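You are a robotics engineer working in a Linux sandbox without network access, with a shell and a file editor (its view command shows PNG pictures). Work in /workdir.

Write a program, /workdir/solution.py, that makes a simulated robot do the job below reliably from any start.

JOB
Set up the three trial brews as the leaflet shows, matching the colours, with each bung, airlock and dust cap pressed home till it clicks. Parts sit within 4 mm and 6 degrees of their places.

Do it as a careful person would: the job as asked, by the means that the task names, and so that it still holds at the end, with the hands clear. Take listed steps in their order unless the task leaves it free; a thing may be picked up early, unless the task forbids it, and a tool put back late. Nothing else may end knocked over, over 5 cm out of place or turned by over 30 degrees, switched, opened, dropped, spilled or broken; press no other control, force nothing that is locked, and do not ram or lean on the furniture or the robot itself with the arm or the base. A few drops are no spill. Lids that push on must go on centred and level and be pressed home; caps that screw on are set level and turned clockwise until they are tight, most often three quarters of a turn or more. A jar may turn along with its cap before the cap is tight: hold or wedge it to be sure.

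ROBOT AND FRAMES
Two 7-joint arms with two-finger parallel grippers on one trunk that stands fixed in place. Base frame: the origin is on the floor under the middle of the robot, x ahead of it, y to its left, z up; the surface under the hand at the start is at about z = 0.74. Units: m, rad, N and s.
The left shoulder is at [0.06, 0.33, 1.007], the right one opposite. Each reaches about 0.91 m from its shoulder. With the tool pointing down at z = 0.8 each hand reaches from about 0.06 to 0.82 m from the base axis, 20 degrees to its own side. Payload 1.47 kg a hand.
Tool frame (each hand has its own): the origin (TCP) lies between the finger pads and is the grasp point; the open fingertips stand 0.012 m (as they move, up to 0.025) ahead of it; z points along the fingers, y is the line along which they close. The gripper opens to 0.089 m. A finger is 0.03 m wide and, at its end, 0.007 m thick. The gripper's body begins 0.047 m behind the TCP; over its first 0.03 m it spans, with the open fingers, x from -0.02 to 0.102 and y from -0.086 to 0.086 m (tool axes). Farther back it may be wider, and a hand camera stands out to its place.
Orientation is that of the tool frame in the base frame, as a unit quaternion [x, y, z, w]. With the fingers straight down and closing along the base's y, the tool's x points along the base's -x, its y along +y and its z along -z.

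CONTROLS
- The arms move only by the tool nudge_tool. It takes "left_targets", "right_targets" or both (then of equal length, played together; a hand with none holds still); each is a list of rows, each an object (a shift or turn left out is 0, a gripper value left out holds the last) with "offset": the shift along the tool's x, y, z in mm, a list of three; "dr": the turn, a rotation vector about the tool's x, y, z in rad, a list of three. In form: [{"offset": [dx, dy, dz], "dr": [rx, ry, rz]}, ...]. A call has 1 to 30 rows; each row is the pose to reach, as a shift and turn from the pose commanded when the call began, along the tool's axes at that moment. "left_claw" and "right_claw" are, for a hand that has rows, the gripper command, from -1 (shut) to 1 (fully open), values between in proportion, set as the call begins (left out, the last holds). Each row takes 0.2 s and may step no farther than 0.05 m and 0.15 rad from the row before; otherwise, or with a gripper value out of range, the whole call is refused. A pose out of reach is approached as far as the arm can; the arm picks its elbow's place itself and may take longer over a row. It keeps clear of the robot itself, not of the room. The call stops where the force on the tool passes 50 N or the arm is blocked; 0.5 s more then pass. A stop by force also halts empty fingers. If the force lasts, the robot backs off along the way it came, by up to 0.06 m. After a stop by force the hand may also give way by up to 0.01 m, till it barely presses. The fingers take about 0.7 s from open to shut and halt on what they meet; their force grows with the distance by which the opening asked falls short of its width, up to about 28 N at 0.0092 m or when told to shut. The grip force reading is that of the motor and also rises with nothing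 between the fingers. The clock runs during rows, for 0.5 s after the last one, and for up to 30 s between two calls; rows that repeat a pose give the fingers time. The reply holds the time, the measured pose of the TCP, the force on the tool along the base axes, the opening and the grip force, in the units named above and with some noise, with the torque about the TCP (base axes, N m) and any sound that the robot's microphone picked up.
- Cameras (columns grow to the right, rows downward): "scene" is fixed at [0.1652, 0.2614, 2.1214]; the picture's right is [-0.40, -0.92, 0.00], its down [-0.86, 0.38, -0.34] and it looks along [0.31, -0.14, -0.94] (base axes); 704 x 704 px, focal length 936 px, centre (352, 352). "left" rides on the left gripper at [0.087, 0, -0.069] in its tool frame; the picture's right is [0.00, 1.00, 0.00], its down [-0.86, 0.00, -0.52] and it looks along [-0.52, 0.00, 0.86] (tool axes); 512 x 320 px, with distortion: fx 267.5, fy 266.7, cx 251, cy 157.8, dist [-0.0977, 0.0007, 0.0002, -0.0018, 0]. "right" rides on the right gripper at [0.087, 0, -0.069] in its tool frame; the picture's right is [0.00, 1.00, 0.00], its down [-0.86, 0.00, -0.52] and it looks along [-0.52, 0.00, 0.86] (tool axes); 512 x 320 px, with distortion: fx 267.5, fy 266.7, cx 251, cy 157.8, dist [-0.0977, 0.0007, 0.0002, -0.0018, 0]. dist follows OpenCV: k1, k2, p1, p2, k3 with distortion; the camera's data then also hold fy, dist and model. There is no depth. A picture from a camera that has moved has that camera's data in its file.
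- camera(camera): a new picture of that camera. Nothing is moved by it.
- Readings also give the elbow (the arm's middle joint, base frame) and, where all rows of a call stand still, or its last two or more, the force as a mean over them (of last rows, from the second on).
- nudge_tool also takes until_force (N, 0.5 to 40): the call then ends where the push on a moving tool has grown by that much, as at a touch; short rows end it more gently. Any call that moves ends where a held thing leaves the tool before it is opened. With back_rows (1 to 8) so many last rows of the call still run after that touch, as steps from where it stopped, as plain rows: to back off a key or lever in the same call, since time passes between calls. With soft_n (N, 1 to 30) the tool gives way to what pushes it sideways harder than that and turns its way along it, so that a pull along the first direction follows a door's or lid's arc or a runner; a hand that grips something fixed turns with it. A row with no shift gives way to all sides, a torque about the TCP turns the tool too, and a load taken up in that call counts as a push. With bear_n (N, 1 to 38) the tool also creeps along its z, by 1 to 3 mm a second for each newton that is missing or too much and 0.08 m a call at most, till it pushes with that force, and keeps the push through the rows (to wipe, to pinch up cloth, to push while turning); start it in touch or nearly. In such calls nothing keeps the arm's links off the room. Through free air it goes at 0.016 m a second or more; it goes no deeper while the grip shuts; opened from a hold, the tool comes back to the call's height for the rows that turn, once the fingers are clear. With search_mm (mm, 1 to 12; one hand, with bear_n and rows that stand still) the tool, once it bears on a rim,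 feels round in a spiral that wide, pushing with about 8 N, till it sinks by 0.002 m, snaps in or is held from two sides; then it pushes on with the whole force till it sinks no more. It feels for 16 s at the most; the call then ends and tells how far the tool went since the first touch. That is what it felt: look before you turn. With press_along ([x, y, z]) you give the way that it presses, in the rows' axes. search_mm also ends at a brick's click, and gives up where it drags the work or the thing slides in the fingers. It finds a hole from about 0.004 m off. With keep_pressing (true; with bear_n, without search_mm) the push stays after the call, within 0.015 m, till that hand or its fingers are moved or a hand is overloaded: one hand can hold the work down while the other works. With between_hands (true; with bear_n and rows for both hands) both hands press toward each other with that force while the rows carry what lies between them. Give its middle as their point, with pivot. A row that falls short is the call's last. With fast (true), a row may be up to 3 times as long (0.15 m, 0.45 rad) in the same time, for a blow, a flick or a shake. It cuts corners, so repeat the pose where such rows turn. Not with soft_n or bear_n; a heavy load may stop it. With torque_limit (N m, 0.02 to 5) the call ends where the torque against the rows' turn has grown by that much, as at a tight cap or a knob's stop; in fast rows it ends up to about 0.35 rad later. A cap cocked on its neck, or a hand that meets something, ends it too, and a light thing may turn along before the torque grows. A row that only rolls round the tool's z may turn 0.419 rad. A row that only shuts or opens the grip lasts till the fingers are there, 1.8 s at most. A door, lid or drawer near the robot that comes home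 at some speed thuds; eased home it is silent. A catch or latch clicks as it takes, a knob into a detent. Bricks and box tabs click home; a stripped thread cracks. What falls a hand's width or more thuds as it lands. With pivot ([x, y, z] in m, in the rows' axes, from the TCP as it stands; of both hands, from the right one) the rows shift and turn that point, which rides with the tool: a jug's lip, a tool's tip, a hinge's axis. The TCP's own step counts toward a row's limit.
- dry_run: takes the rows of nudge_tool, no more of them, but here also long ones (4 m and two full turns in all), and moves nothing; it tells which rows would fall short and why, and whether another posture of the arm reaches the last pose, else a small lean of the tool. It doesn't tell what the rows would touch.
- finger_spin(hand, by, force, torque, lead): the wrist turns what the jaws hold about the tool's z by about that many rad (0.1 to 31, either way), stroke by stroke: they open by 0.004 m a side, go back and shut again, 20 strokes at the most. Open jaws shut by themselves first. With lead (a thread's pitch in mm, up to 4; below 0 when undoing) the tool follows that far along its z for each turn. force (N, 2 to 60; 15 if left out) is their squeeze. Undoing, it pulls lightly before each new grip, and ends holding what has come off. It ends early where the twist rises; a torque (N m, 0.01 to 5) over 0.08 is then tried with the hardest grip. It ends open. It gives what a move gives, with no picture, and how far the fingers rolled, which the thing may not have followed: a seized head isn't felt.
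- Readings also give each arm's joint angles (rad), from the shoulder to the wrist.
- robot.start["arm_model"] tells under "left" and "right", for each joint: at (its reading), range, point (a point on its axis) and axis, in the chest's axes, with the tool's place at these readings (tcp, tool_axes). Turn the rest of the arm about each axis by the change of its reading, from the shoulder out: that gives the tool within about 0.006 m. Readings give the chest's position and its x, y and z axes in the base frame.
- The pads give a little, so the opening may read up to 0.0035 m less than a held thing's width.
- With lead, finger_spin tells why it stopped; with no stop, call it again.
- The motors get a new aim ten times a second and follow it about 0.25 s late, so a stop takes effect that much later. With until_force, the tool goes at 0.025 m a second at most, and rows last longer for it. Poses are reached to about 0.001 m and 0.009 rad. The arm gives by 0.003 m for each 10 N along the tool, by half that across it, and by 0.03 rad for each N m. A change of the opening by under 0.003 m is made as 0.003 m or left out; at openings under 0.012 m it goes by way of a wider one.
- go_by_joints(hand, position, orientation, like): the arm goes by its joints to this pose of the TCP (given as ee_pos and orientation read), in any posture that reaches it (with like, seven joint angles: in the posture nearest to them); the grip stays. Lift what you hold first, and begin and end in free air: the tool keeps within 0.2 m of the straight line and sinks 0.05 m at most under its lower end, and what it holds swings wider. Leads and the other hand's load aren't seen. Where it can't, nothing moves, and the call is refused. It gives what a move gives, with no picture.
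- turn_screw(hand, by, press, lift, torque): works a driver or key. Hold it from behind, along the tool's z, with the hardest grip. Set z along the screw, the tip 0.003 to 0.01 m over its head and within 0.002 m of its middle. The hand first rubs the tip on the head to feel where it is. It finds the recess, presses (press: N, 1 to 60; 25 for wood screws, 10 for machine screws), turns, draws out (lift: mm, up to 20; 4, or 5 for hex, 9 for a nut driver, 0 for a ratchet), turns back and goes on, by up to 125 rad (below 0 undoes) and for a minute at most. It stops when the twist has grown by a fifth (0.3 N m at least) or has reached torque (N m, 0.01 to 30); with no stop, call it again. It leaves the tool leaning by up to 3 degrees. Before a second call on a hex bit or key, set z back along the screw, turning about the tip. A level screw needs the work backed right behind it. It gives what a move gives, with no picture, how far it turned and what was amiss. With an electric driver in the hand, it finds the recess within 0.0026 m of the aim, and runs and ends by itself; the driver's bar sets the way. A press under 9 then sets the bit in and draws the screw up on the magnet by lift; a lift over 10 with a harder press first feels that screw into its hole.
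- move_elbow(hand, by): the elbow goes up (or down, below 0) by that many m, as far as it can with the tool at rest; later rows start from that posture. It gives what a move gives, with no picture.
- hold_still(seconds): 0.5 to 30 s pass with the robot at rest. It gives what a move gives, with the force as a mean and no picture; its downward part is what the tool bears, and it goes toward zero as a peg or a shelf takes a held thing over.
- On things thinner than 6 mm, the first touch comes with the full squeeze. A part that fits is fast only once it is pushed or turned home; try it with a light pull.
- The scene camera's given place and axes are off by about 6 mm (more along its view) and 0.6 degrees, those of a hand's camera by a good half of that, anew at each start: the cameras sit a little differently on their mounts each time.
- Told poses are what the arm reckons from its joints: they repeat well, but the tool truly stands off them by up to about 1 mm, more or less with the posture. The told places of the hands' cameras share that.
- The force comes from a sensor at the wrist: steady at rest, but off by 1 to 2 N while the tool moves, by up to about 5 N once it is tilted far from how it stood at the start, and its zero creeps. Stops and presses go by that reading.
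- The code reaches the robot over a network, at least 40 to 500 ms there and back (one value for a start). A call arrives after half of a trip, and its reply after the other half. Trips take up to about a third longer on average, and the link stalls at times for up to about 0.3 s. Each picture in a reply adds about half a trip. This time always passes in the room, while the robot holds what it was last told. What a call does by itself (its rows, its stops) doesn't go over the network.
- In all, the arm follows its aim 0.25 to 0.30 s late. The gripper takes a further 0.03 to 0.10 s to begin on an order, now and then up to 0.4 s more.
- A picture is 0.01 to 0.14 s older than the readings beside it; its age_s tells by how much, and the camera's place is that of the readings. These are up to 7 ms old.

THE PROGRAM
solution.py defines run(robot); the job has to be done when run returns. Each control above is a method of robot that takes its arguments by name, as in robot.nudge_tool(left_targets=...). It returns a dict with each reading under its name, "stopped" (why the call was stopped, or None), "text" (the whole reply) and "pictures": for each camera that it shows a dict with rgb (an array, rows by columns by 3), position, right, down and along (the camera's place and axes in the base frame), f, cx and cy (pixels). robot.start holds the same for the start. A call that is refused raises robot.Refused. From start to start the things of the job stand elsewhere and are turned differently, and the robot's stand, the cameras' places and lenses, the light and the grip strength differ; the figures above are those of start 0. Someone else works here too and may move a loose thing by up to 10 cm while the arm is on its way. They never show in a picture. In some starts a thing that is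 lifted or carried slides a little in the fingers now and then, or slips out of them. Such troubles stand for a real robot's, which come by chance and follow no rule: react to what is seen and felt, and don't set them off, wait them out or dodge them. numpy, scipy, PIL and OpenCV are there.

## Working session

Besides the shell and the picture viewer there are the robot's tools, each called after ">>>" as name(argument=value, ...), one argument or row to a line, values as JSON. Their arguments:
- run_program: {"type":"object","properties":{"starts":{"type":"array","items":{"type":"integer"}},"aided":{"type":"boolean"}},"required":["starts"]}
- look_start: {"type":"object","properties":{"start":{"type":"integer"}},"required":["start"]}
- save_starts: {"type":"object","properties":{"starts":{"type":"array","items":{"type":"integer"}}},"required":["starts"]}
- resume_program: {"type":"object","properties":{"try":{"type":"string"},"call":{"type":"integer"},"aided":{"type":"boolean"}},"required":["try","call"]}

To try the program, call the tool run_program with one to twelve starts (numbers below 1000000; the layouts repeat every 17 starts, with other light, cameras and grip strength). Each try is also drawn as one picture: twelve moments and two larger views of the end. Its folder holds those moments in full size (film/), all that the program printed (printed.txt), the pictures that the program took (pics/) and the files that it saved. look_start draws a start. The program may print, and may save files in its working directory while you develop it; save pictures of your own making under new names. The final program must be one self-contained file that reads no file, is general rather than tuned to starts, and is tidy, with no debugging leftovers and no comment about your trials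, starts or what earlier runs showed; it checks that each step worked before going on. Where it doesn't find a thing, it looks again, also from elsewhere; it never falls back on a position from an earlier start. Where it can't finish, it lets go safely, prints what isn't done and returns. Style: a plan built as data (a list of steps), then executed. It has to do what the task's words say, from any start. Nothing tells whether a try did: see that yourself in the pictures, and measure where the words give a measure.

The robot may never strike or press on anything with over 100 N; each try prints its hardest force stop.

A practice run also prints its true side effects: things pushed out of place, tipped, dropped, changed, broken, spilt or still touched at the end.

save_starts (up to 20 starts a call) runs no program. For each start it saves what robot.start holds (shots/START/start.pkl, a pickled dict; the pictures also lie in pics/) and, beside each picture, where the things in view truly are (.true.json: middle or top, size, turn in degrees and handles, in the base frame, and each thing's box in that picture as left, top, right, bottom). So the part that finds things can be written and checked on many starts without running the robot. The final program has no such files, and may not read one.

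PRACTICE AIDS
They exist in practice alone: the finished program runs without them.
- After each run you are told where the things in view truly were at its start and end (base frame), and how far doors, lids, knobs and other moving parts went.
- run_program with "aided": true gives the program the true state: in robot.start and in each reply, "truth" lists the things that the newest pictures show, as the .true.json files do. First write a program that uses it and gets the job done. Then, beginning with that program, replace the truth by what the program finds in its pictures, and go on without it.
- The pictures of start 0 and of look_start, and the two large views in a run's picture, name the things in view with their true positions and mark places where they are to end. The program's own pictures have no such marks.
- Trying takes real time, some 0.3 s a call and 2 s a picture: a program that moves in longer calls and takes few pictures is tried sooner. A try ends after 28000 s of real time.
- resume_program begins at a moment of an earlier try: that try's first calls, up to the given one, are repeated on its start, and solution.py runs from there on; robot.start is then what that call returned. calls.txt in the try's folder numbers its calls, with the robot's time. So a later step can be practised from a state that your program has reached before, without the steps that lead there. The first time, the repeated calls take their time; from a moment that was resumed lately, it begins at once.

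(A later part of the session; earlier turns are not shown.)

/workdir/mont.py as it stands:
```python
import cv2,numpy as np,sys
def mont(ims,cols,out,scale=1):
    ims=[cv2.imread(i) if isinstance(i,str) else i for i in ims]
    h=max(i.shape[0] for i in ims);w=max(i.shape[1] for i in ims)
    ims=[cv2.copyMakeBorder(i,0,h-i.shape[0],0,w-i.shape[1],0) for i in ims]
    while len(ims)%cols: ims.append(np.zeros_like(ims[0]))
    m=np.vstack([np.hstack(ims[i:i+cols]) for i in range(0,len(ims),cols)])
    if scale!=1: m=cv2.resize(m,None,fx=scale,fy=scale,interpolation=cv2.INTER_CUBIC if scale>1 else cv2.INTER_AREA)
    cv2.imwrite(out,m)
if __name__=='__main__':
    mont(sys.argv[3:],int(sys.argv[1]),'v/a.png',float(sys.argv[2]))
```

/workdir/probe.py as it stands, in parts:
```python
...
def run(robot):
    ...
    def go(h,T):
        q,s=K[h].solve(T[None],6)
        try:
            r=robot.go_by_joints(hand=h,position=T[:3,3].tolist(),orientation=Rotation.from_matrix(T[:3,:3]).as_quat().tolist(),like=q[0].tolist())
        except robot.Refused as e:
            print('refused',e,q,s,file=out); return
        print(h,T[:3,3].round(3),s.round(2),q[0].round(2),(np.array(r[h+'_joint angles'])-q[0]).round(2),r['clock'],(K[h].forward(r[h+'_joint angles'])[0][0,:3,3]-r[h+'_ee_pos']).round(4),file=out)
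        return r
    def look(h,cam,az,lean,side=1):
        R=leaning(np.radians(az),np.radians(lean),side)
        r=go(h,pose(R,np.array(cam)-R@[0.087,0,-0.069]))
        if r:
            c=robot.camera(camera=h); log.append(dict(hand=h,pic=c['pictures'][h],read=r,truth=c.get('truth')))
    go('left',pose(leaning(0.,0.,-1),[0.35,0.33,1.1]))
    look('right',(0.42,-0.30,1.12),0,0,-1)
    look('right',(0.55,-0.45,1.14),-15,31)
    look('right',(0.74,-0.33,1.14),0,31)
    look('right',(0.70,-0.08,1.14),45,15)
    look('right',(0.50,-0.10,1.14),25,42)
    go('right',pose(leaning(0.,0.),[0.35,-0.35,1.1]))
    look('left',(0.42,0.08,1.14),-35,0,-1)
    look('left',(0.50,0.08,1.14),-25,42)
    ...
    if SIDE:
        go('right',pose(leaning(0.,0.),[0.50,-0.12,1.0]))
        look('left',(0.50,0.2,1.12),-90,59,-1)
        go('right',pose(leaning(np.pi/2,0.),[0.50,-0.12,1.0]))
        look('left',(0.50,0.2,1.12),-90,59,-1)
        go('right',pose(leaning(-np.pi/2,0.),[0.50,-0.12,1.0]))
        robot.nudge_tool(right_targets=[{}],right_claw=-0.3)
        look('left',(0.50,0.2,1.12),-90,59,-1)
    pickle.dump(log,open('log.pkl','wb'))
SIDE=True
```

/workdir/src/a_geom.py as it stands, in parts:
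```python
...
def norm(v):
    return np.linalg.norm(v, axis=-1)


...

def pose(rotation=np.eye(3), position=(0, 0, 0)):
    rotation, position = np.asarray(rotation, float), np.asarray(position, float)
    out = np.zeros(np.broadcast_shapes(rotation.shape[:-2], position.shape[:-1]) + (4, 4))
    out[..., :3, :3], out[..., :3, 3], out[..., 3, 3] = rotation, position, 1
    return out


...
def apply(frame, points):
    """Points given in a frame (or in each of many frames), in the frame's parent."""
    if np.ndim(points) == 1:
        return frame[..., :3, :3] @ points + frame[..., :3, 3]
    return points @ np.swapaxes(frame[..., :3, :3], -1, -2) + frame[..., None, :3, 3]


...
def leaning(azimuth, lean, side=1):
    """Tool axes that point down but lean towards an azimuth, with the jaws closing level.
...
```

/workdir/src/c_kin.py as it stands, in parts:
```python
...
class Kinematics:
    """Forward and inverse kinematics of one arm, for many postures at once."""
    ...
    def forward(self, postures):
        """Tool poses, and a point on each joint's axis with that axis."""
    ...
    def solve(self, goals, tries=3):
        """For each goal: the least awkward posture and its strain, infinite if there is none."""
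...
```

>>> run_program(
  starts=[10],
)

```text
start 10: the program ran to its end; ended at 64 s after 32 calls; force stops 0; side effects: none; picture: runs/005_start10/film.png
truly, at the start (base frame, m): bottle holder middle [0.554, -0.097, 0.76], turned -43.0 degrees; trial bottle middle [0.704, 0.166, 0.817], turned 92.0 degrees; trial bottle middle [0.553, 0.119, 0.817], turned 160.0 degrees; trial bottle middle [0.58, 0.22, 0.817], turned 76.0 degrees; bored bung middle [0.543, -0.511, 0.764], turned 27.0 degrees; airlock middle [0.455, -0.41, 0.755], turned -38.0 degrees; dust cap middle [0.639, -0.356, 0.756], turned 96.0 degrees; bored bung middle [0.571, -0.367, 0.764], turned 3.0 degrees; airlock middle [0.703, -0.41, 0.788], turned -90.0 degrees; dust cap middle [0.653, -0.487, 0.756], turned 171.0 degrees; bored bung middle [0.562, -0.438, 0.764], turned 6.0 degrees; airlock middle [0.773, -0.48, 0.755], turned 0.0 degrees; dust cap middle [0.636, -0.294, 0.754], turned -144.0 degrees; airlock board middle [0.628, -0.41, 0.756], turned -90.0 degrees; bottle board middle [0.633, 0.207, 0.745], turned -83.0 degrees
truly, at the end (base frame, m): bottle holder middle [0.554, -0.097, 0.76], turned -43.0 degrees; trial bottle middle [0.704, 0.166, 0.817], turned 92.0 degrees; trial bottle middle [0.553, 0.119, 0.817], turned 160.0 degrees; trial bottle middle [0.58, 0.22, 0.817], turned 76.0 degrees; bored bung middle [0.543, -0.511, 0.764], turned 27.0 degrees; airlock middle [0.455, -0.41, 0.755], turned -38.0 degrees; dust cap middle [0.639, -0.356, 0.756], turned 96.0 degrees; bored bung middle [0.571, -0.367, 0.764], turned 3.0 degrees; airlock middle [0.703, -0.41, 0.788], turned -90.0 degrees; dust cap middle [0.653, -0.487, 0.756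], turned 171.0 degrees; bored bung middle [0.562, -0.438, 0.764], turned 6.0 degrees; airlock middle [0.773, -0.48, 0.755], turned 0.0 degrees; dust cap middle [0.636, -0.294, 0.754], turned -144.0 degrees; airlock board middle [0.628, -0.41, 0.756], turned -90.0 degrees; bottle board middle [0.633, 0.207, 0.745], turned -83.0 degrees
```

```bash
cd /workdir; d=$(ls -d runs/*|tail -1); cat $d/out.txt; python3 mont.py 3 1 $(ls $d/pics/*.png | grep -v 000_)
```

```text
left [0.35 0.33 1.1 ] [1.] [-0.58 -0.7   0.38  2.21  0.24  1.6   2.85] [-0.01 -0.01  0.01  0.    0.01  0.   -0.  ] 7.1 [-0.0001 -0.     -0.0004]
right [ 0.507 -0.3    1.051] [inf] [ 0.16 -0.11 -0.09  1.92 -0.01  1.33 -2.85] [ 0.02 -0.   -0.02  0.    0.   -0.   -0.21] 14.3 [-0.      0.0003 -0.0001]
right [ 0.512 -0.44   1.036] [0.] [-0.21 -0.4  -0.02  2.45 -0.04  0.55  0.06] [-0.  0.  0. -0. -0. -0.  0.] 19.1 [ 0.0002  0.0002 -0.0001]
right [ 0.701 -0.33   1.036] [0.] [ 0.    0.19 -0.    1.83  0.    0.59 -0.  ] [-0.08 -0.    0.08  0.   -0.03 -0.    0.03] 21.9 [ 0.0003 -0.0001  0.0001]
right [ 0.653 -0.127  1.051] [0.01] [ 0.28  0.33  0.01  1.44  0.13  1.14 -0.54] [-0.02 -0.    0.01  0.   -0.01 -0.   -0.  ] 24.6 [ 0.0006 -0.0011  0.0003]
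right [ 0.483 -0.108  1.031] [0.42] [ 0.49 -0.41 -0.01  2.59 -0.13  0.23  0.16] [-0.  0.  0. -0.  0.  0.  0.] 28.0 [ 0.0005 -0.0001  0.0006]
right [ 0.35 -0.35  1.1 ] [0.] [ 0.05 -0.63 -0.08  2.21 -0.05  1.56 -0.02] [-0. -0. -0.  0.  0. -0. -0.] 30.7 [-0.0004 -0.     -0.0002]
left [0.491 0.03  1.071] [inf] [ 0.75  0.16 -0.15  1.54  0.03  1.43  2.85] [ 0.4   0.03 -0.45 -0.01  0.09  0.01  0.21] 33.6 [ 0.0006 -0.      0.0002]
left [0.483 0.088 1.031] [0.35] [ 0.56 -0.37 -0.05  2.55 -0.28  0.23  0.32] [-0.01  0.    0.01 -0.   -0.01  0.    0.01] 38.0 [ 0.0001 -0.0003  0.0004]
left [0.685 0.115 1.041] [0.01] [ 0.26  0.34  0.02  1.53  0.26  0.9  -0.64] [ 0.05  0.   -0.06 -0.    0.03  0.01 -0.02] 40.5 [-0.0001 -0.0004 -0.0007]
left [0.701 0.33  1.036] [0.] [ 0.    0.19 -0.    1.83  0.    0.59 -0.  ] [ 0.01  0.   -0.01  0.    0.01 -0.   -0.01] 43.3 [ 0.0001 -0.0003 -0.0004]
left [0.462 0.353 1.036] [0.12] [-0.01 -0.65 -0.02  2.62 -0.15  0.64  0.24] [-0.03  0.    0.03  0.    0.02 -0.   -0.01] 46.3 [ 0.0001  0.0001 -0.    ]
right [ 0.5  -0.12  1.  ] [0.] [ 0.45  0.04 -0.    1.9   0.    1.2   0.45] [-0.05 -0.    0.05  0.   -0.   -0.    0.  ] 49.2 [-0.0002  0.0004  0.0002]
left [0.5   0.096 1.159] [0.1] [ 0.09 -0.13 -0.01  1.94  1.05  1.38  1.4 ] [ 0.04  0.   -0.03 -0.   -0.   -0.    0.  ] 51.5 [0.0001 0.0001 0.0002]
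right [ 0.5  -0.12  1.  ] [0.02] [ 0.45  0.04  0.    1.9   0.    1.2  -1.13] [-0.08 -0.    0.08  0.   -0.   -0.    0.  ] 55.3 [ 0.0001 -0.0003  0.0001]
left [0.5   0.096 1.159] [0.1] [ 0.09 -0.13 -0.01  1.94  1.05  1.38  1.4 ] [ 0.04 -0.   -0.03  0.   -0.   -0.   -0.  ] 56.3 [-0.0002 -0.     -0.    ]
right [ 0.5  -0.12  1.  ] [0.06] [ 0.45  0.04 -0.    1.9   0.    1.2   2.02] [-0.05  0.    0.05 -0.   -0.    0.   -0.  ] 61.1 [ 0.0004 -0.0006  0.0001]
left [0.5   0.096 1.159] [0.1] [ 0.09 -0.13 -0.01  1.94  1.05  1.38  1.4 ] [ 0.04 -0.   -0.03  0.   -0.   -0.   -0.  ] 63.4 [-0.0002 -0.     -0.    ]
```

View /workdir/v/a.png

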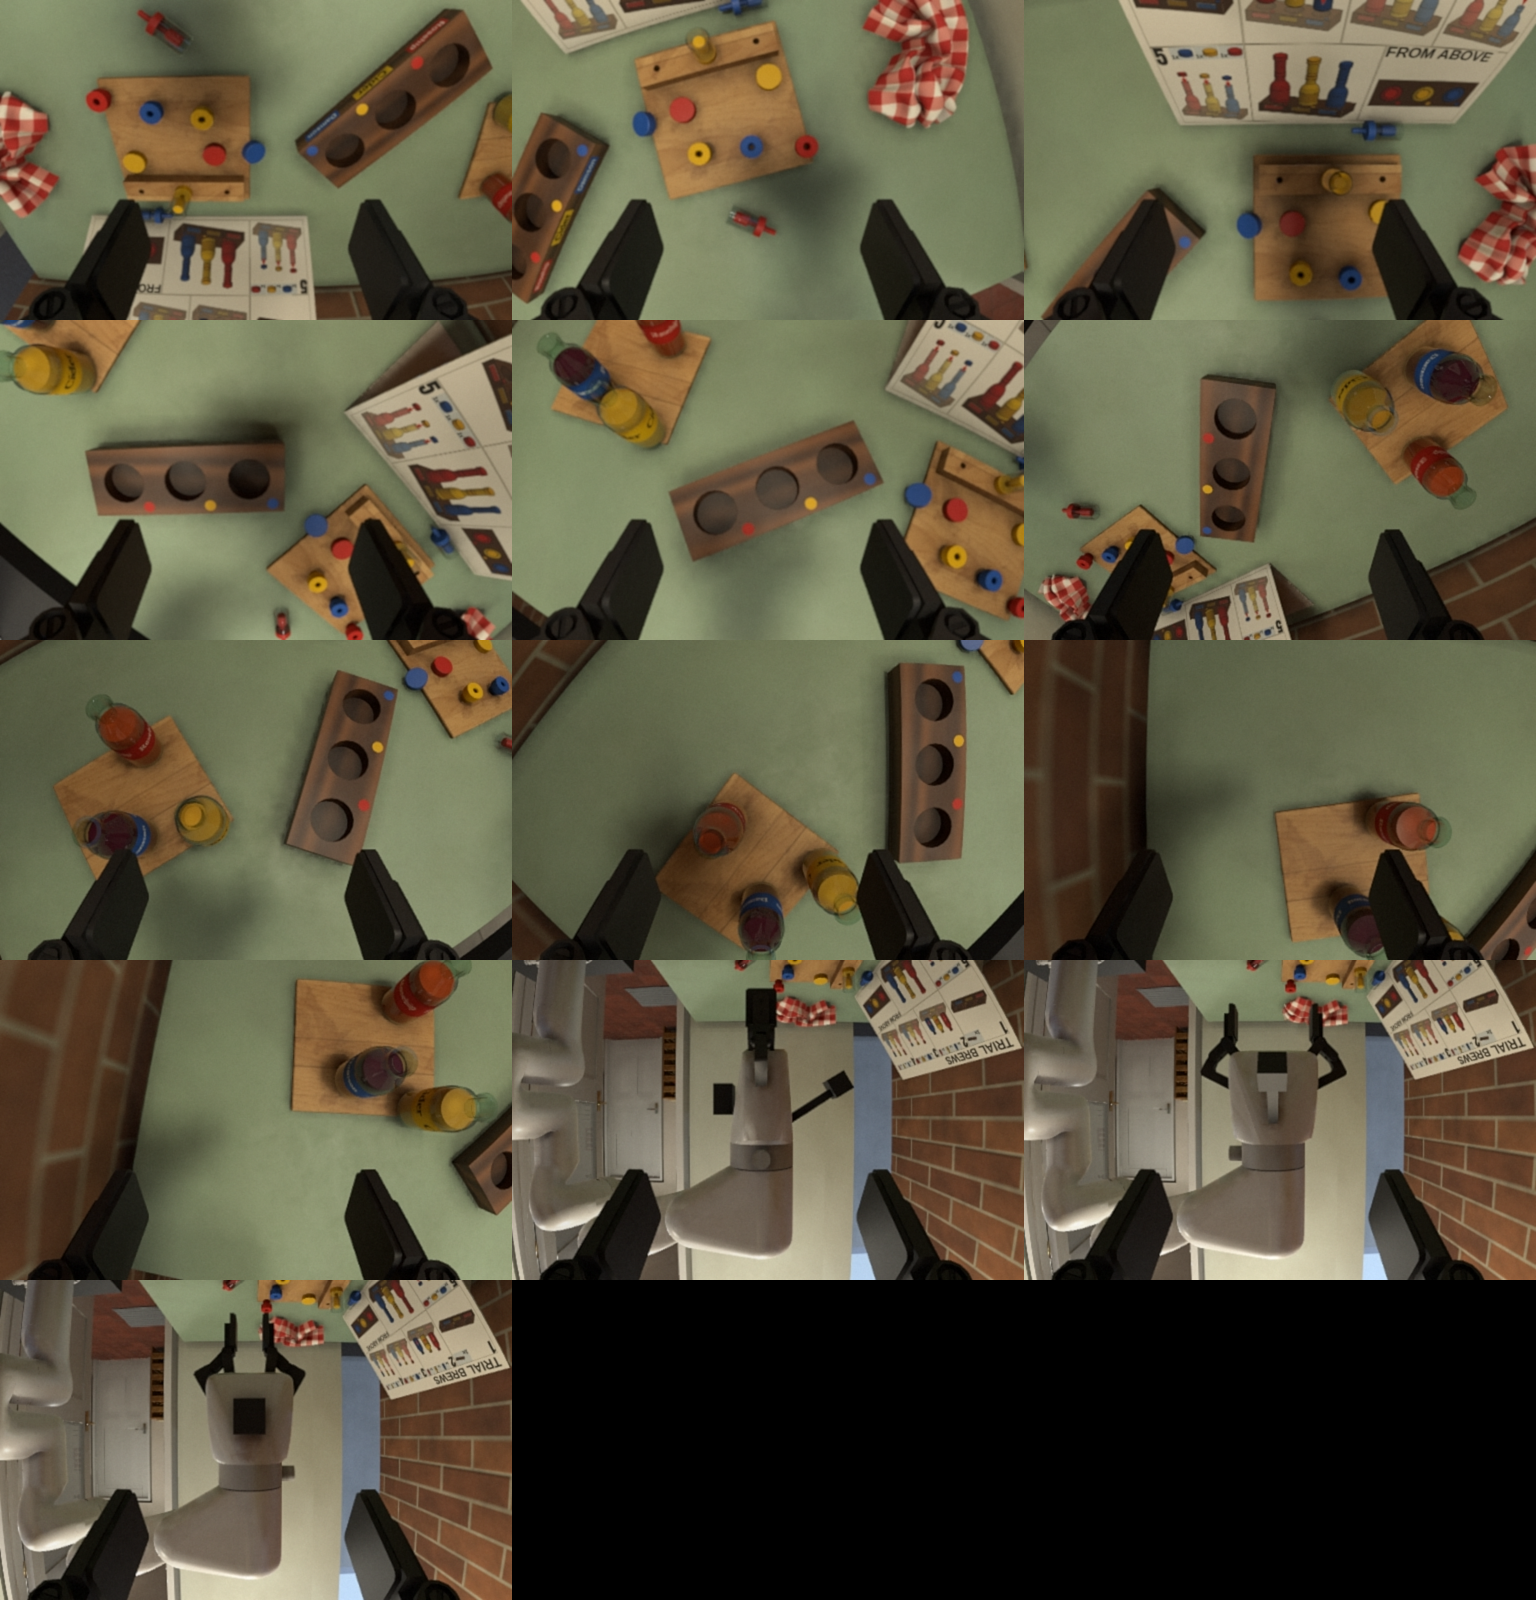

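```bash
cd /workdir; cat > t.py <<'EOF'
import pickle
exec(open('src/a_geom.py').read())
from mont import mont
log=pickle.load(open('runs/005_start10/log.pkl','rb'))
out=[]
for e,ax in zip(log[-3:],(0,1,1)):
    p=e['pic'];T=pose(Rotation.from_quat(e['read']['right_orientation']).as_matrix(),e['read']['right_ee_pos'])
    Z,U=np.meshgrid(np.arange(-0.32,0.04,0.0005),np.arange(-0.13,0.13,0.0005),indexing='ij')
    P=np.zeros(Z.shape+(3,));P[...,2]=Z;P[...,ax]=U
    d=apply(T,P.reshape(-1,3))-p['position'];R=np.array([p['right'],p['down'],p['along']])
    uv=cv2.projectPoints(d@R.T,np.zeros(3),np.zeros(3),np.array([[p['f'],0,p['cx']],[0,p['fy'],p['cy']],[0,0,1]]),p['dist'])[0].reshape(Z.shape+(2,)).astype('f4')
    im=cv2.remap(p['rgb'][...,::-1].copy(),uv[...,0],uv[...,1],2);im=(255*(im/255.)**.6).astype('u1')
    for z in np.arange(-0.32,0.04,0.02): 
        v=int(round((z+.32)/.0005));im[v,::3]=(255,255,0);cv2.putText(im,'%d'%round(z*1000),(2,v),0,.4,(0,0,255))
    for u in np.arange(-0.12,0.13,0.02):
        v=int(round((u+.13)/.0005));im[::3,v]=(255,255,0);cv2.putText(im,'%d'%round(u*1000),(v-10,12),0,.4,(0,0,255))
    out.append(im)
mont(out,3,'v/a.png')
EOF
python3 t.py
```

```text
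(no output)
```

View /workdir/v/a.png

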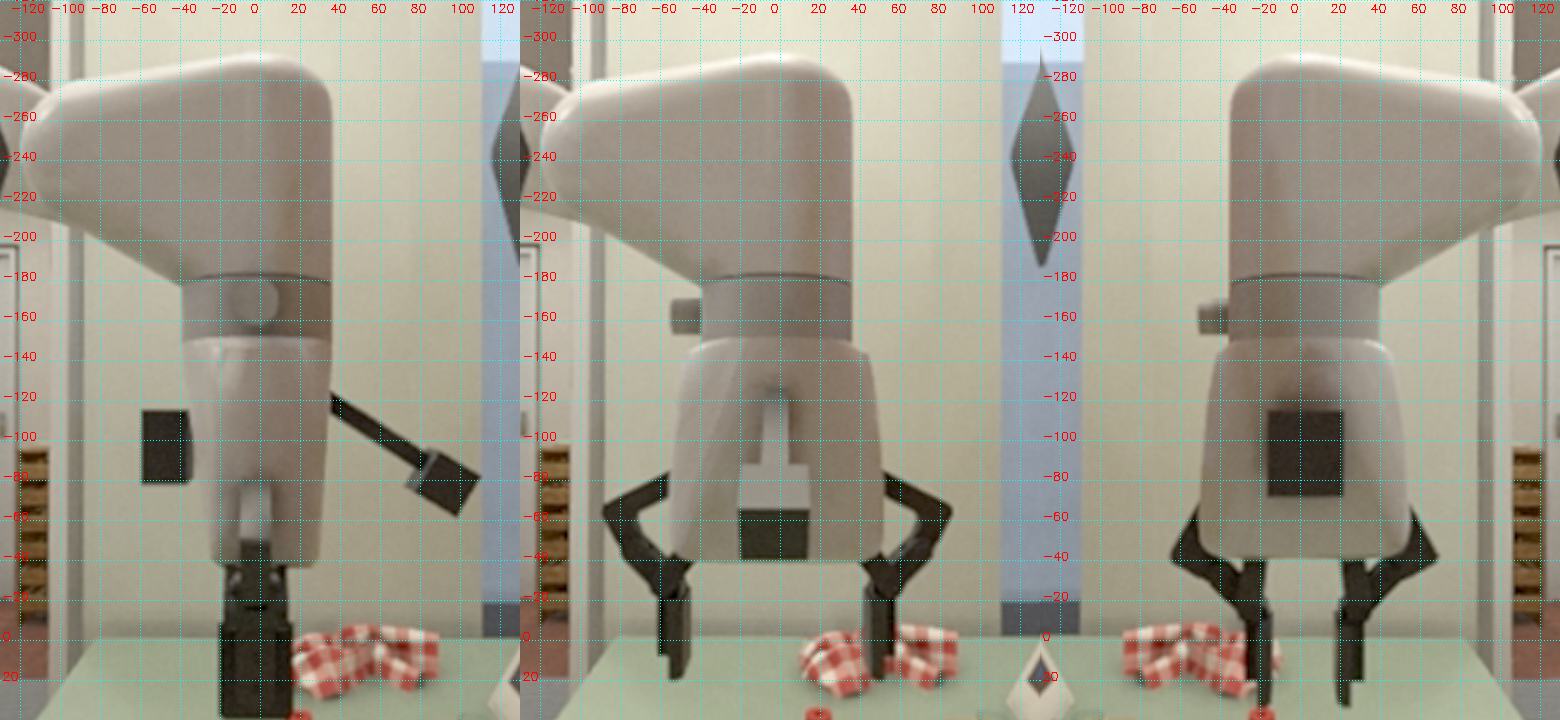

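```bash
cd /workdir
cat > t.py <<'EOF'
import pickle
exec(open('src/a_geom.py').read());exec(open('src/c_kin.py').read())
st=pickle.load(open('shots/0/start.pkl','rb'))
chest=pose(np.array(st['chest axes']).T,st['chest position'])
K=Kinematics(st['arm_model']['right'],chest)
rng=np.random.default_rng(0);n=4000
A=np.c_[rng.integers(42,76,n)/100,rng.integers(-50,0,n)/100,np.full(n,1.16),rng.integers(-9,10,n)*10,rng.integers(1,11,n)*5]
R=leaning(np.radians(A[:,3]),np.radians(A[:,4]));T=pose(R,A[:,:3]-R@[0.087,0,-0.069])
q,s=K.solve(T);_,pts,_=K.forward(q);ok=(s<0.3)&(pts[:,3:,1].min(1)>-0.56);A=A[ok];R=R[ok]
C=np.array([[0,1,0],[-.856,0,-.517],[-.517,0,.856]]).T
X,Y=np.meshgrid(np.arange(.38,.93,.03),np.arange(-.6,.61,.04),indexing='ij');P=np.stack([X,Y,X*0+.76],-1).reshape(-1,3)
d=np.einsum('nij,npi->npj',R@C,P[None]-A[:,None,:3]);u=d[...,0]/d[...,2]*267;v=d[...,1]/d[...,2]*267
vis=(d[...,2]>0)&(abs(u)<255)&(abs(v)<150)&~((v>35)&(abs(u)>95))
q=vis*np.minimum(1,0.47/norm(d))**2
w=np.where(X.ravel()>.8,np.where((Y.ravel()<0.05),1,.4),1)
def sc(ix):
    c=q[ix].sum(0).reshape(X.shape);c=c+c[:,::-1]
    Rs=R[ix];obs=np.linalg.svd((Rs-Rs.mean(0)).reshape(-1,3))[1]
    return -(w*np.exp(-c.ravel()*.9)).mean()*10+0.5*obs[-1],c,obs
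best=None
for rep in range(6):
    ix=list(rng.integers(0,len(A),5))
    for it in range(6000):
        j=list(ix);j[it%5]=rng.integers(len(A))
        if sc(j)[0]>sc(ix)[0]: ix=j
    if best is None or sc(ix)[0]>sc(best)[0]: best=ix
print(A[best]);s,c,o=sc(best);print(s,o);print(c[::3,:16:2].round(1))
EOF
python3 t.py
```

```text
[[  0.7   -0.48   1.16 -60.     5.  ]
 [  0.62  -0.24   1.16   0.    40.  ]
 [  0.64  -0.32   1.16  60.     5.  ]
 [  0.44  -0.13   1.16 -30.    50.  ]
 [  0.43  -0.34   1.16  30.    50.  ]]
-0.23009608695157469 [1.59713966 1.48807236 0.7581244 ]
[[1.5 2.4 2.6 2.8 2.7 2.6 1.6 2.1]
 [2.4 2.7 3.9 4.  3.9 4.2 3.2 3.6]
 [1.5 2.7 2.8 5.  5.4 4.3 4.3 3.6]
 [2.2 4.5 4.7 4.9 4.  3.9 4.9 5.9]
 [2.3 2.6 4.5 4.6 3.7 3.6 4.  4.2]
 [2.  2.3 2.6 2.7 3.3 3.2 3.7 3. ]
 [1.3 2.  1.3 2.4 1.8 1.6 2.6 2.5]]
```

```bash
cd /workdir; python3 - <<'EOF'
s=open('probe.py').read()
a=s.index("    go('left',pose(leaning(0.,0.,-1)");b=s.index("    pickle.dump")
s=s[:a]+'''    V=[(.44,-.13,-30,50),(.43,-.34,30,50),(.62,-.24,0,40),(.64,-.32,60,5),(.70,-.45,-60,5)]
    go('left',pose(leaning(0.,0.),[0.30,0.33,1.12]))
    for x,y,az,lean in V: look('right',(x,y,1.16),az,lean)
    go('right',pose(leaning(0.,0.),[0.30,-0.33,1.12]))
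    for x,y,az,lean in V: look('left',(x,-y,1.16),-az,lean)
'''+s[b:]
open('probe.py','w').write(s)
EOF
cat src/a_geom.py src/c_kin.py probe.py > solution.py
```

```text
(no output)
```

>>> run_program(
  starts=[0,1,2,3,4,6,8,11,12,14],
  aided=true,
)

```text
start 0: the program ran to its end; ended at 44 s after 22 calls; force stops 0; side effects: none; picture: runs/006_start0/film.png
truly, at the start (base frame, m): bottle holder middle [0.663, -0.006, 0.76], turned 9.0 degrees; trial bottle middle [0.757, 0.4, 0.817], turned -141.0 degrees; trial bottle middle [0.722, 0.252, 0.817], turned 59.0 degrees; trial bottle middle [0.463, 0.372, 0.769], turned 110.0 degrees; bored bung middle [0.762, -0.127, 0.754], turned -54.0 degrees; airlock middle [0.729, -0.202, 0.788], turned 81.0 degrees; dust cap middle [0.616, -0.339, 0.756], turned 104.0 degrees; bored bung middle [0.587, -0.123, 0.755], turned 179.0 degrees; airlock middle [0.844, -0.195, 0.754], turned -177.0 degrees; dust cap middle [0.673, -0.332, 0.756], turned -90.0 degrees; bored bung middle [0.55, -0.276, 0.755], turned -81.0 degrees; airlock middle [0.695, -0.258, 0.765], turned -138.0 degrees; dust cap middle [0.673, -0.188, 0.756], turned -90.0 degrees; bottle board middle [0.689, 0.339, 0.745], turned -75.0 degrees
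truly, at the end (base frame, m): bottle holder middle [0.663, -0.006, 0.76], turned 9.0 degrees; trial bottle middle [0.757, 0.4, 0.817], turned -141.0 degrees; trial bottle middle [0.722, 0.252, 0.817], turned 59.0 degrees; trial bottle middle [0.463, 0.372, 0.769], turned 110.0 degrees; bored bung middle [0.762, -0.127, 0.754], turned -54.0 degrees; airlock middle [0.729, -0.202, 0.788], turned 81.0 degrees; dust cap middle [0.616, -0.339, 0.756], turned 104.0 degrees; bored bung middle [0.587, -0.123, 0.755], turned 179.0 degrees; airlock middle [0.844, -0.195, 0.754], turned -177.0 degrees; dust cap middle [0.673, -0.332, 0.756], turned -90.0 degrees; bored bung middle [0.55, -0.276, 0.755], turned -81.0 degrees; airlock middle [0.695, -0.258, 0.765], turned -138.0 degrees; dust cap middle [0.673, -0.188, 0.756], turned -90.0 degrees; bottle board middle [0.689, 0.339, 0.745], turned -75.0 degrees

start 1: the program ran to its end; ended at 36 s after 22 calls; force stops 0; side effects: none; picture: runs/006_start1/film.png
truly, at the start (base frame, m): bottle holder middle [0.67, 0.103, 0.76], turned 178.0 degrees; trial bottle middle [0.698, 0.479, 0.817], turned -75.0 degrees; trial bottle middle [0.606, 0.203, 0.784], turned 55.0 degrees; trial bottle middle [0.598, 0.594, 0.769], turned -6.0 degrees; bored bung middle [0.59, -0.237, 0.764], turned -10.0 degrees; airlock middle [0.584, -0.088, 0.762], turned 131.0 degrees; dust cap middle [0.794, -0.224, 0.753], turned 157.0 degrees; bored bung middle [0.579, -0.153, 0.764], turned -54.0 degrees; airlock middle [0.683, -0.229, 0.764], turned 87.0 degrees; dust cap middle [0.661, -0.264, 0.756], turned 79.0 degrees; bored bung middle [0.713, -0.173, 0.764], turned 112.0 degrees; airlock middle [0.713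, -0.325, 0.765], turned 16.0 degrees; dust cap middle [0.65, -0.106, 0.756], turned -93.0 degrees; bottle board middle [0.637, 0.387, 0.745], turned -95.0 degrees
truly, at the end (base frame, m): bottle holder middle [0.67, 0.103, 0.76], turned 178.0 degrees; trial bottle middle [0.698, 0.479, 0.817], turned -75.0 degrees; trial bottle middle [0.606, 0.203, 0.784], turned 55.0 degrees; trial bottle middle [0.598, 0.594, 0.769], turned -6.0 degrees; bored bung middle [0.59, -0.237, 0.764], turned -10.0 degrees; airlock middle [0.584, -0.088, 0.762], turned 131.0 degrees; dust cap middle [0.794, -0.224, 0.753], turned 157.0 degrees; bored bung middle [0.579, -0.153, 0.764], turned -54.0 degrees; airlock middle [0.683, -0.229, 0.764], turned 87.0 degrees; dust cap middle [0.661, -0.264, 0.756], turned 79.0 degrees; bored bung middle [0.713, -0.173, 0.764], turned 112.0 degrees; airlock middle [0.713, -0.325, 0.765], turned 16.0 degrees; dust cap middle [0.65, -0.106, 0.756], turned -93.0 degrees; bottle board middle [0.637, 0.387, 0.745], turned -95.0 degrees

start 2: the program ran to its end; ended at 39 s after 22 calls; force stops 0; side effects: none; picture: runs/006_start2/film.png
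truly, at the start (base frame, m): bottle holder middle [0.58, 0.042, 0.76], turned -155.0 degrees; trial bottle middle [0.682, 0.326, 0.817], turned -102.0 degrees; trial bottle middle [0.825, 0.211, 0.769], turned 98.0 degrees; trial bottle middle [0.569, 0.485, 0.769], turned -180.0 degrees; bored bung middle [0.666, -0.391, 0.764], turned -92.0 degrees; airlock middle [0.764, -0.09, 0.755], turned 88.0 degrees; dust cap middle [0.673, -0.322, 0.756], turned -92.0 degrees; bored bung middle [0.545, -0.254, 0.754], turned -112.0 degrees; airlock middle [0.699, -0.455, 0.759], turned -152.0 degrees; dust cap middle [0.65, -0.216, 0.756], turned 48.0 degrees; bored bung middle [0.619, -0.302, 0.764], turned -82.0 degrees; airlock middle [0.838, -0.285, 0.755], turned -12.0 degrees; dust cap middle [0.714, -0.258, 0.756], turned -2.0 degrees; bottle board middle [0.623, 0.293, 0.745], turned -87.0 degrees; airlock board middle [0.678, -0.322, 0.756], turned -92.0 degrees
truly, at the end (base frame, m): bottle holder middle [0.58, 0.042, 0.76], turned -155.0 degrees; trial bottle middle [0.682, 0.326, 0.817], turned -102.0 degrees; trial bottle middle [0.825, 0.211, 0.769], turned 98.0 degrees; trial bottle middle [0.569, 0.485, 0.769], turned -180.0 degrees; bored bung middle [0.666, -0.391, 0.764], turned -92.0 degrees; airlock middle [0.764, -0.09, 0.755], turned 88.0 degrees; dust cap middle [0.673, -0.322, 0.756], turned -92.0 degrees; bored bung middle [0.545, -0.254, 0.754], turned -112.0 degrees; airlock middle [0.699, -0.455, 0.759], turned -152.0 degrees; dust cap middle [0.65, -0.216, 0.756], turned 48.0 degrees; bored bung middle [0.619, -0.302, 0.764], turned -82.0 degrees; airlock middle [0.838, -0.285, 0.755], turned -12.0 degrees; dust cap middle [0.714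, -0.258, 0.756], turned -2.0 degrees; bottle board middle [0.623, 0.293, 0.745], turned -87.0 degrees

start 3: the program ran to its end; ended at 39 s after 22 calls; force stops 0; side effects: none; picture: runs/006_start3/film.png
truly, at the start (base frame, m): bottle holder middle [0.674, -0.069, 0.76], turned -96.0 degrees; trial bottle middle [0.7, 0.326, 0.817], turned 81.0 degrees; trial bottle middle [0.69, 0.09, 0.801], turned 174.0 degrees; trial bottle middle [0.625, 0.239, 0.817], turned -14.0 degrees; bored bung middle [0.591, -0.447, 0.755], turned -98.0 degrees; airlock middle [0.899, -0.271, 0.754], turned -179.0 degrees; dust cap middle [0.709, -0.345, 0.756], turned -136.0 degrees; bored bung middle [0.62, -0.292, 0.764], turned 134.0 degrees; airlock middle [0.803, -0.36, 0.788], turned -90.0 degrees; dust cap middle [0.73, -0.416, 0.756], turned -24.0 degrees; bored bung middle [0.664, -0.403, 0.764], turned -85.0 degrees; airlock middle [0.769, -0.498, 0.758], turned -32.0 degrees; dust cap middle [0.733, -0.267, 0.756], turned -113.0 degrees
truly, at the end (base frame, m): bottle holder middle [0.674, -0.069, 0.76], turned -96.0 degrees; trial bottle middle [0.7, 0.326, 0.817], turned 81.0 degrees; trial bottle middle [0.69, 0.09, 0.801], turned 174.0 degrees; trial bottle middle [0.625, 0.239, 0.817], turned -14.0 degrees; bored bung middle [0.591, -0.447, 0.755], turned -98.0 degrees; airlock middle [0.899, -0.271, 0.754], turned -179.0 degrees; dust cap middle [0.709, -0.345, 0.756], turned -136.0 degrees; bored bung middle [0.62, -0.292, 0.764], turned 134.0 degrees; airlock middle [0.803, -0.36, 0.788], turned -90.0 degrees; dust cap middle [0.73, -0.416, 0.756], turned -24.0 degrees; bored bung middle [0.664, -0.403, 0.764], turned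 -85.0 degrees; airlock middle [0.769, -0.498, 0.758], turned -32.0 degrees; dust cap middle [0.733, -0.267, 0.756], turned -113.0 degrees; bottle board middle [0.668, 0.258, 0.745], turned -89.0 degrees

start 4: the program ran to its end; ended at 41 s after 22 calls; force stops 0; side effects: none; picture: runs/006_start4/film.png
truly, at the start (base frame, m): bottle holder middle [0.521, 0.057, 0.76], turned -7.0 degrees; trial bottle middle [0.593, 0.579, 0.769], turned 1.0 degrees; trial bottle middle [0.554, 0.303, 0.817], turned 102.0 degrees; trial bottle middle [0.616, 0.404, 0.817], turned -19.0 degrees; bored bung middle [0.458, -0.219, 0.764], turned -122.0 degrees; airlock middle [0.679, -0.173, 0.788], turned -118.0 degrees; dust cap middle [0.585, -0.216, 0.756], turned 19.0 degrees; bored bung middle [0.546, -0.103, 0.764], turned -118.0 degrees; airlock middle [0.646, -0.237, 0.788], turned -118.0 degrees; dust cap middle [0.548, -0.281, 0.756], turned -21.0 degrees; bored bung middle [0.47, -0.144, 0.754], turned -165.0 degrees; airlock middle [0.707, -0.335, 0.755], turned 144.0 degrees; dust cap middle [0.641, -0.103, 0.754], turned -102.0 degrees; airlock board middle [0.579, -0.202, 0.756], turned -118.0 degrees; bottle board middle [0.565, 0.39, 0.745], turned -90.0 degrees; gingham napkin middle [0.576, -0.518, 0.761], its own corners [[0.541, -0.467, 0.74], [0.487, -0.539, 0.74], [0.686, -0.616, 0.74], [0.647, -0.449, 0.74]], 32% lying open
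truly, at the end (base frame, m): bottle holder middle [0.521, 0.057, 0.76], turned -7.0 degrees; trial bottle middle [0.593, 0.579, 0.769], turned 1.0 degrees; trial bottle middle [0.554, 0.303, 0.817], turned 102.0 degrees; trial bottle middle [0.616, 0.404, 0.817], turned -19.0 degrees; bored bung middle [0.458, -0.219, 0.764], turned -122.0 degrees; airlock middle [0.679, -0.173, 0.788], turned -118.0 degrees; dust cap middle [0.585, -0.216, 0.756], turned 19.0 degrees; bored bung middle [0.546, -0.103, 0.764], turned -118.0 degrees; airlock middle [0.646, -0.237, 0.788], turned -118.0 degrees; dust cap middle [0.548, -0.281, 0.756], turned -21.0 degrees; bored bung middle [0.47, -0.144, 0.754], turned -165.0 degrees; airlock middle [0.707, -0.335, 0.755], turned 144.0 degrees; dust cap middle [0.641, -0.103, 0.754], turned -102.0 degrees; bottle board middle [0.565, 0.39, 0.745], turned -90.0 degrees

start 6: the program ran to its end; ended at 38 s after 22 calls; force stops 0; side effects: none; picture: runs/006_start6/film.png
truly, at the start (base frame, m): bottle holder middle [0.497, 0.052, 0.76], turned -139.0 degrees; trial bottle middle [0.697, 0.32, 0.817], turned 24.0 degrees; trial bottle middle [0.551, 0.251, 0.817], turned -94.0 degrees; trial bottle middle [0.436, 0.383, 0.769], turned -101.0 degrees; bored bung middle [0.529, -0.359, 0.764], turned 12.0 degrees; airlock middle [0.695, -0.198, 0.788], turned -87.0 degrees; dust cap middle [0.606, -0.271, 0.756], turned -120.0 degrees; bored bung middle [0.521, -0.177, 0.764], turned -175.0 degrees; airlock middle [0.751, -0.267, 0.775], turned -70.0 degrees; dust cap middle [0.623, -0.346, 0.756], turned -87.0 degrees; bored bung middle [0.69, -0.133, 0.755], turned 3.0 degrees; airlock middle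 [0.703, -0.341, 0.788], turned -87.0 degrees; dust cap middle [0.596, -0.169, 0.756], turned -92.0 degrees; bottle board middle [0.617, 0.341, 0.745], turned -99.0 degrees; gingham napkin middle [0.626, -0.568, 0.761], its own corners [[0.591, -0.517, 0.74], [0.537, -0.589, 0.74], [0.736, -0.666, 0.74], [0.697, -0.499, 0.74]], 32% lying open
truly, at the end (base frame, m): bottle holder middle [0.497, 0.052, 0.76], turned -139.0 degrees; trial bottle middle [0.697, 0.32, 0.817], turned 24.0 degrees; trial bottle middle [0.551, 0.251, 0.817], turned -94.0 degrees; trial bottle middle [0.436, 0.383, 0.769], turned -101.0 degrees; bored bung middle [0.529, -0.359, 0.764], turned 12.0 degrees; airlock middle [0.695, -0.198, 0.788], turned -87.0 degrees; dust cap middle [0.606, -0.271, 0.756], turned -120.0 degrees; bored bung middle [0.521, -0.177, 0.764], turned -175.0 degrees; airlock middle [0.751, -0.267, 0.775], turned -70.0 degrees; dust cap middle [0.623, -0.346, 0.756], turned -87.0 degrees; bored bung middle [0.69, -0.133, 0.755], turned 3.0 degrees; airlock middle [0.703, -0.341, 0.788], turned -87.0 degrees; dust cap middle [0.596, -0.169, 0.756], turned -92.0 degrees; bottle board middle [0.617, 0.341, 0.745], turned -99.0 degrees

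start 8: the program ran to its end; ended at 39 s after 22 calls; force stops 0; side effects: none; picture: runs/006_start8/film.png
truly, at the start (base frame, m): bottle holder middle [0.612, 0.065, 0.76], turned -158.0 degrees; trial bottle middle [0.459, 0.327, 0.769], turned -90.0 degrees; trial bottle middle [0.696, 0.245, 0.817], turned 71.0 degrees; trial bottle middle [0.64, 0.544, 0.769], turned 4.0 degrees; bored bung middle [0.549, -0.313, 0.755], turned -88.0 degrees; airlock middle [0.775, -0.161, 0.788], turned -84.0 degrees; dust cap middle [0.617, -0.275, 0.756], turned 172.0 degrees; bored bung middle [0.517, -0.18, 0.754], turned -87.0 degrees; airlock middle [0.836, -0.224, 0.754], turned 4.0 degrees; dust cap middle [0.656, -0.358, 0.756], turned -137.0 degrees; bored bung middle [0.542, -0.244, 0.755], turned -91.0 degrees; airlock middle [0.835, -0.308, 0.754], turned 177.0 degrees; dust cap middle [0.676, -0.187, 0.756], turned -94.0 degrees; bottle board middle [0.668, 0.34, 0.745], turned -90.0 degrees
truly, at the end (base frame, m): bottle holder middle [0.612, 0.065, 0.76], turned -158.0 degrees; trial bottle middle [0.459, 0.327, 0.769], turned -90.0 degrees; trial bottle middle [0.696, 0.245, 0.817], turned 71.0 degrees; trial bottle middle [0.64, 0.544, 0.769], turned 4.0 degrees; bored bung middle [0.549, -0.313, 0.755], turned -88.0 degrees; airlock middle [0.775, -0.161, 0.788], turned -84.0 degrees; dust cap middle [0.617, -0.275, 0.756], turned 172.0 degrees; bored bung middle [0.517, -0.18, 0.754], turned -87.0 degrees; airlock middle [0.836, -0.224, 0.754], turned 4.0 degrees; dust cap middle [0.656, -0.358, 0.756], turned -137.0 degrees; bored bung middle [0.542, -0.244, 0.755], turned -91.0 degrees; airlock middle [0.835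, -0.308, 0.754], turned 177.0 degrees; dust cap middle [0.676, -0.187, 0.756], turned -94.0 degrees; bottle board middle [0.668, 0.34, 0.745], turned -90.0 degrees

start 11: the program ran to its end; ended at 38 s after 22 calls; force stops 0; side effects: none; picture: runs/006_start11/film.png
truly, at the start (base frame, m): bottle holder middle [0.591, -0.053, 0.76], turned 177.0 degrees; trial bottle middle [0.591, 0.197, 0.817], turned -82.0 degrees; trial bottle middle [0.646, 0.023, 0.797], turned 154.0 degrees; trial bottle middle [0.5, 0.201, 0.817], turned 142.0 degrees; bored bung middle [0.476, -0.464, 0.764], turned -101.0 degrees; airlock middle [0.557, -0.312, 0.765], turned 82.0 degrees; dust cap middle [0.484, -0.349, 0.756], turned -79.0 degrees; bored bung middle [0.42, -0.518, 0.754], turned 124.0 degrees; airlock middle [0.616, -0.498, 0.765], turned -153.0 degrees; dust cap middle [0.56, -0.511, 0.756], turned 54.0 degrees; bored bung middle [0.603, -0.427, 0.764], turned 117.0 degrees; airlock middle [0.71, -0.527, 0.755], turned -36.0 degrees; dust cap middle [0.535, -0.422, 0.756], turned -122.0 degrees; airlock board middle [0.578, -0.41, 0.756], turned -90.0 degrees; bottle board middle [0.542, 0.19, 0.745], turned -82.0 degrees; gingham napkin middle [0.576, -0.718, 0.761], its own corners [[0.541, -0.667, 0.74], [0.487, -0.739, 0.74], [0.686, -0.816, 0.74], [0.647, -0.649, 0.74]], 32% lying open
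truly, at the end (base frame, m): bottle holder middle [0.591, -0.053, 0.76], turned 177.0 degrees; trial bottle middle [0.591, 0.197, 0.817], turned -82.0 degrees; trial bottle middle [0.646, 0.023, 0.797], turned 154.0 degrees; trial bottle middle [0.5, 0.201, 0.817], turned 142.0 degrees; bored bung middle [0.476, -0.464, 0.764], turned -101.0 degrees; airlock middle [0.557, -0.312, 0.765], turned 82.0 degrees; dust cap middle [0.484, -0.349, 0.756], turned -79.0 degrees; bored bung middle [0.42, -0.518, 0.754], turned 124.0 degrees; airlock middle [0.616, -0.498, 0.765], turned -153.0 degrees; dust cap middle [0.56, -0.511, 0.756], turned 54.0 degrees; bored bung middle [0.603, -0.427, 0.764], turned 117.0 degrees; airlock middle [0.71, -0.527, 0.755], turned -36.0 degrees; dust cap middle [0.535, -0.422, 0.756], turned -122.0 degrees; bottle board middle [0.542, 0.19, 0.745], turned -82.0 degrees

start 12: the program ran to its end; ended at 40 s after 22 calls; force stops 0; side effects: none; picture: runs/006_start12/film.png
truly, at the start (base frame, m): bottle holder middle [0.434, 0.002, 0.76], turned -161.0 degrees; trial bottle middle [0.611, 0.381, 0.817], turned -14.0 degrees; trial bottle middle [0.488, 0.244, 0.817], turned 25.0 degrees; trial bottle middle [0.353, 0.414, 0.769], turned -90.0 degrees; bored bung middle [0.476, -0.395, 0.755], turned 18.0 degrees; airlock middle [0.68, -0.027, 0.755], turned 89.0 degrees; dust cap middle [0.597, -0.265, 0.756], turned -168.0 degrees; bored bung middle [0.473, -0.168, 0.764], turned -137.0 degrees; airlock middle [0.495, -0.315, 0.765], turned 14.0 degrees; dust cap middle [0.573, -0.332, 0.756], turned -90.0 degrees; bored bung middle [0.477, -0.261, 0.764], turned -108.0 degrees; airlock middle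 [0.651, -0.368, 0.787], turned -130.0 degrees; dust cap middle [0.573, -0.188, 0.756], turned -90.0 degrees; airlock board middle [0.578, -0.26, 0.756], turned -90.0 degrees; trial brew leaflet middle [0.827, -0.249, 0.873], turned -92.0 degrees; bottle board middle [0.568, 0.34, 0.745], turned -90.0 degrees
truly, at the end (base frame, m): bottle holder middle [0.434, 0.002, 0.76], turned -161.0 degrees; trial bottle middle [0.611, 0.381, 0.817], turned -14.0 degrees; trial bottle middle [0.488, 0.244, 0.817], turned 25.0 degrees; trial bottle middle [0.353, 0.414, 0.769], turned -90.0 degrees; bored bung middle [0.476, -0.395, 0.755], turned 18.0 degrees; airlock middle [0.68, -0.027, 0.755], turned 89.0 degrees; dust cap middle [0.597, -0.265, 0.756], turned -168.0 degrees; bored bung middle [0.473, -0.168, 0.764], turned -137.0 degrees; airlock middle [0.495, -0.315, 0.765], turned 14.0 degrees; dust cap middle [0.573, -0.332, 0.756], turned -90.0 degrees; bored bung middle [0.477, -0.261, 0.764], turned -108.0 degrees; airlock middle [0.651, -0.368, 0.787], turned -130.0 degrees; dust cap middle [0.573, -0.188, 0.756], turned -90.0 degrees; bottle board middle [0.568, 0.34, 0.745], turned -90.0 degrees

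start 14: the program ran to its end; ended at 46 s after 22 calls; force stops 0; side effects: none; picture: runs/006_start14/film.png
truly, at the start (base frame, m): bottle holder middle [0.605, 0.114, 0.76], turned 76.0 degrees; trial bottle middle [0.749, 0.447, 0.817], turned -83.0 degrees; trial bottle middle [0.746, 0.19, 0.769], turned -1.0 degrees; trial bottle middle [0.666, 0.476, 0.817], turned -13.0 degrees; bored bung middle [0.618, -0.31, 0.764], turned -1.0 degrees; airlock middle [0.834, -0.139, 0.759], turned 72.0 degrees; dust cap middle [0.688, -0.156, 0.756], turned 85.0 degrees; bored bung middle [0.579, -0.131, 0.764], turned 86.0 degrees; airlock middle [0.851, -0.217, 0.755], turned -180.0 degrees; dust cap middle [0.701, -0.313, 0.756], turned 103.0 degrees; bored bung middle [0.628, -0.142, 0.764], turned -85.0 degrees; airlock middle [0.761, -0.006, 0.755], turned -89.0 degrees; dust cap middle [0.682, -0.095, 0.755], turned 157.0 degrees; bottle board middle [0.668, 0.39, 0.745], turned -90.0 degrees; airlock board middle [0.678, -0.21, 0.756], turned -90.0 degrees
truly, at the end (base frame, m): bottle holder middle [0.605, 0.114, 0.76], turned 76.0 degrees; trial bottle middle [0.749, 0.447, 0.817], turned -83.0 degrees; trial bottle middle [0.746, 0.19, 0.769], turned -1.0 degrees; trial bottle middle [0.666, 0.476, 0.817], turned -13.0 degrees; bored bung middle [0.618, -0.31, 0.764], turned -1.0 degrees; airlock middle [0.834, -0.139, 0.759], turned 72.0 degrees; dust cap middle [0.688, -0.156, 0.756], turned 85.0 degrees; bored bung middle [0.579, -0.131, 0.764], turned 86.0 degrees; airlock middle [0.851, -0.217, 0.755], turned -180.0 degrees; dust cap middle [0.701, -0.313, 0.756], turned 103.0 degrees; bored bung middle [0.628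, -0.142, 0.764], turned -85.0 degrees; airlock middle [0.761, -0.006, 0.755], turned -89.0 degrees; dust cap middle [0.682, -0.095, 0.755], turned 157.0 degrees; bottle board middle [0.668, 0.39, 0.745], turned -90.0 degrees
```

```bash
cd /workdir; ls runs; grep -c refused runs/*/out.txt | grep -v :0
```

```text
002_start10
003_start0
004_start0
005_start10
006_start0
006_start1
006_start11
006_start12
006_start14
006_start2
006_start3
006_start4
006_start6
006_start8
```

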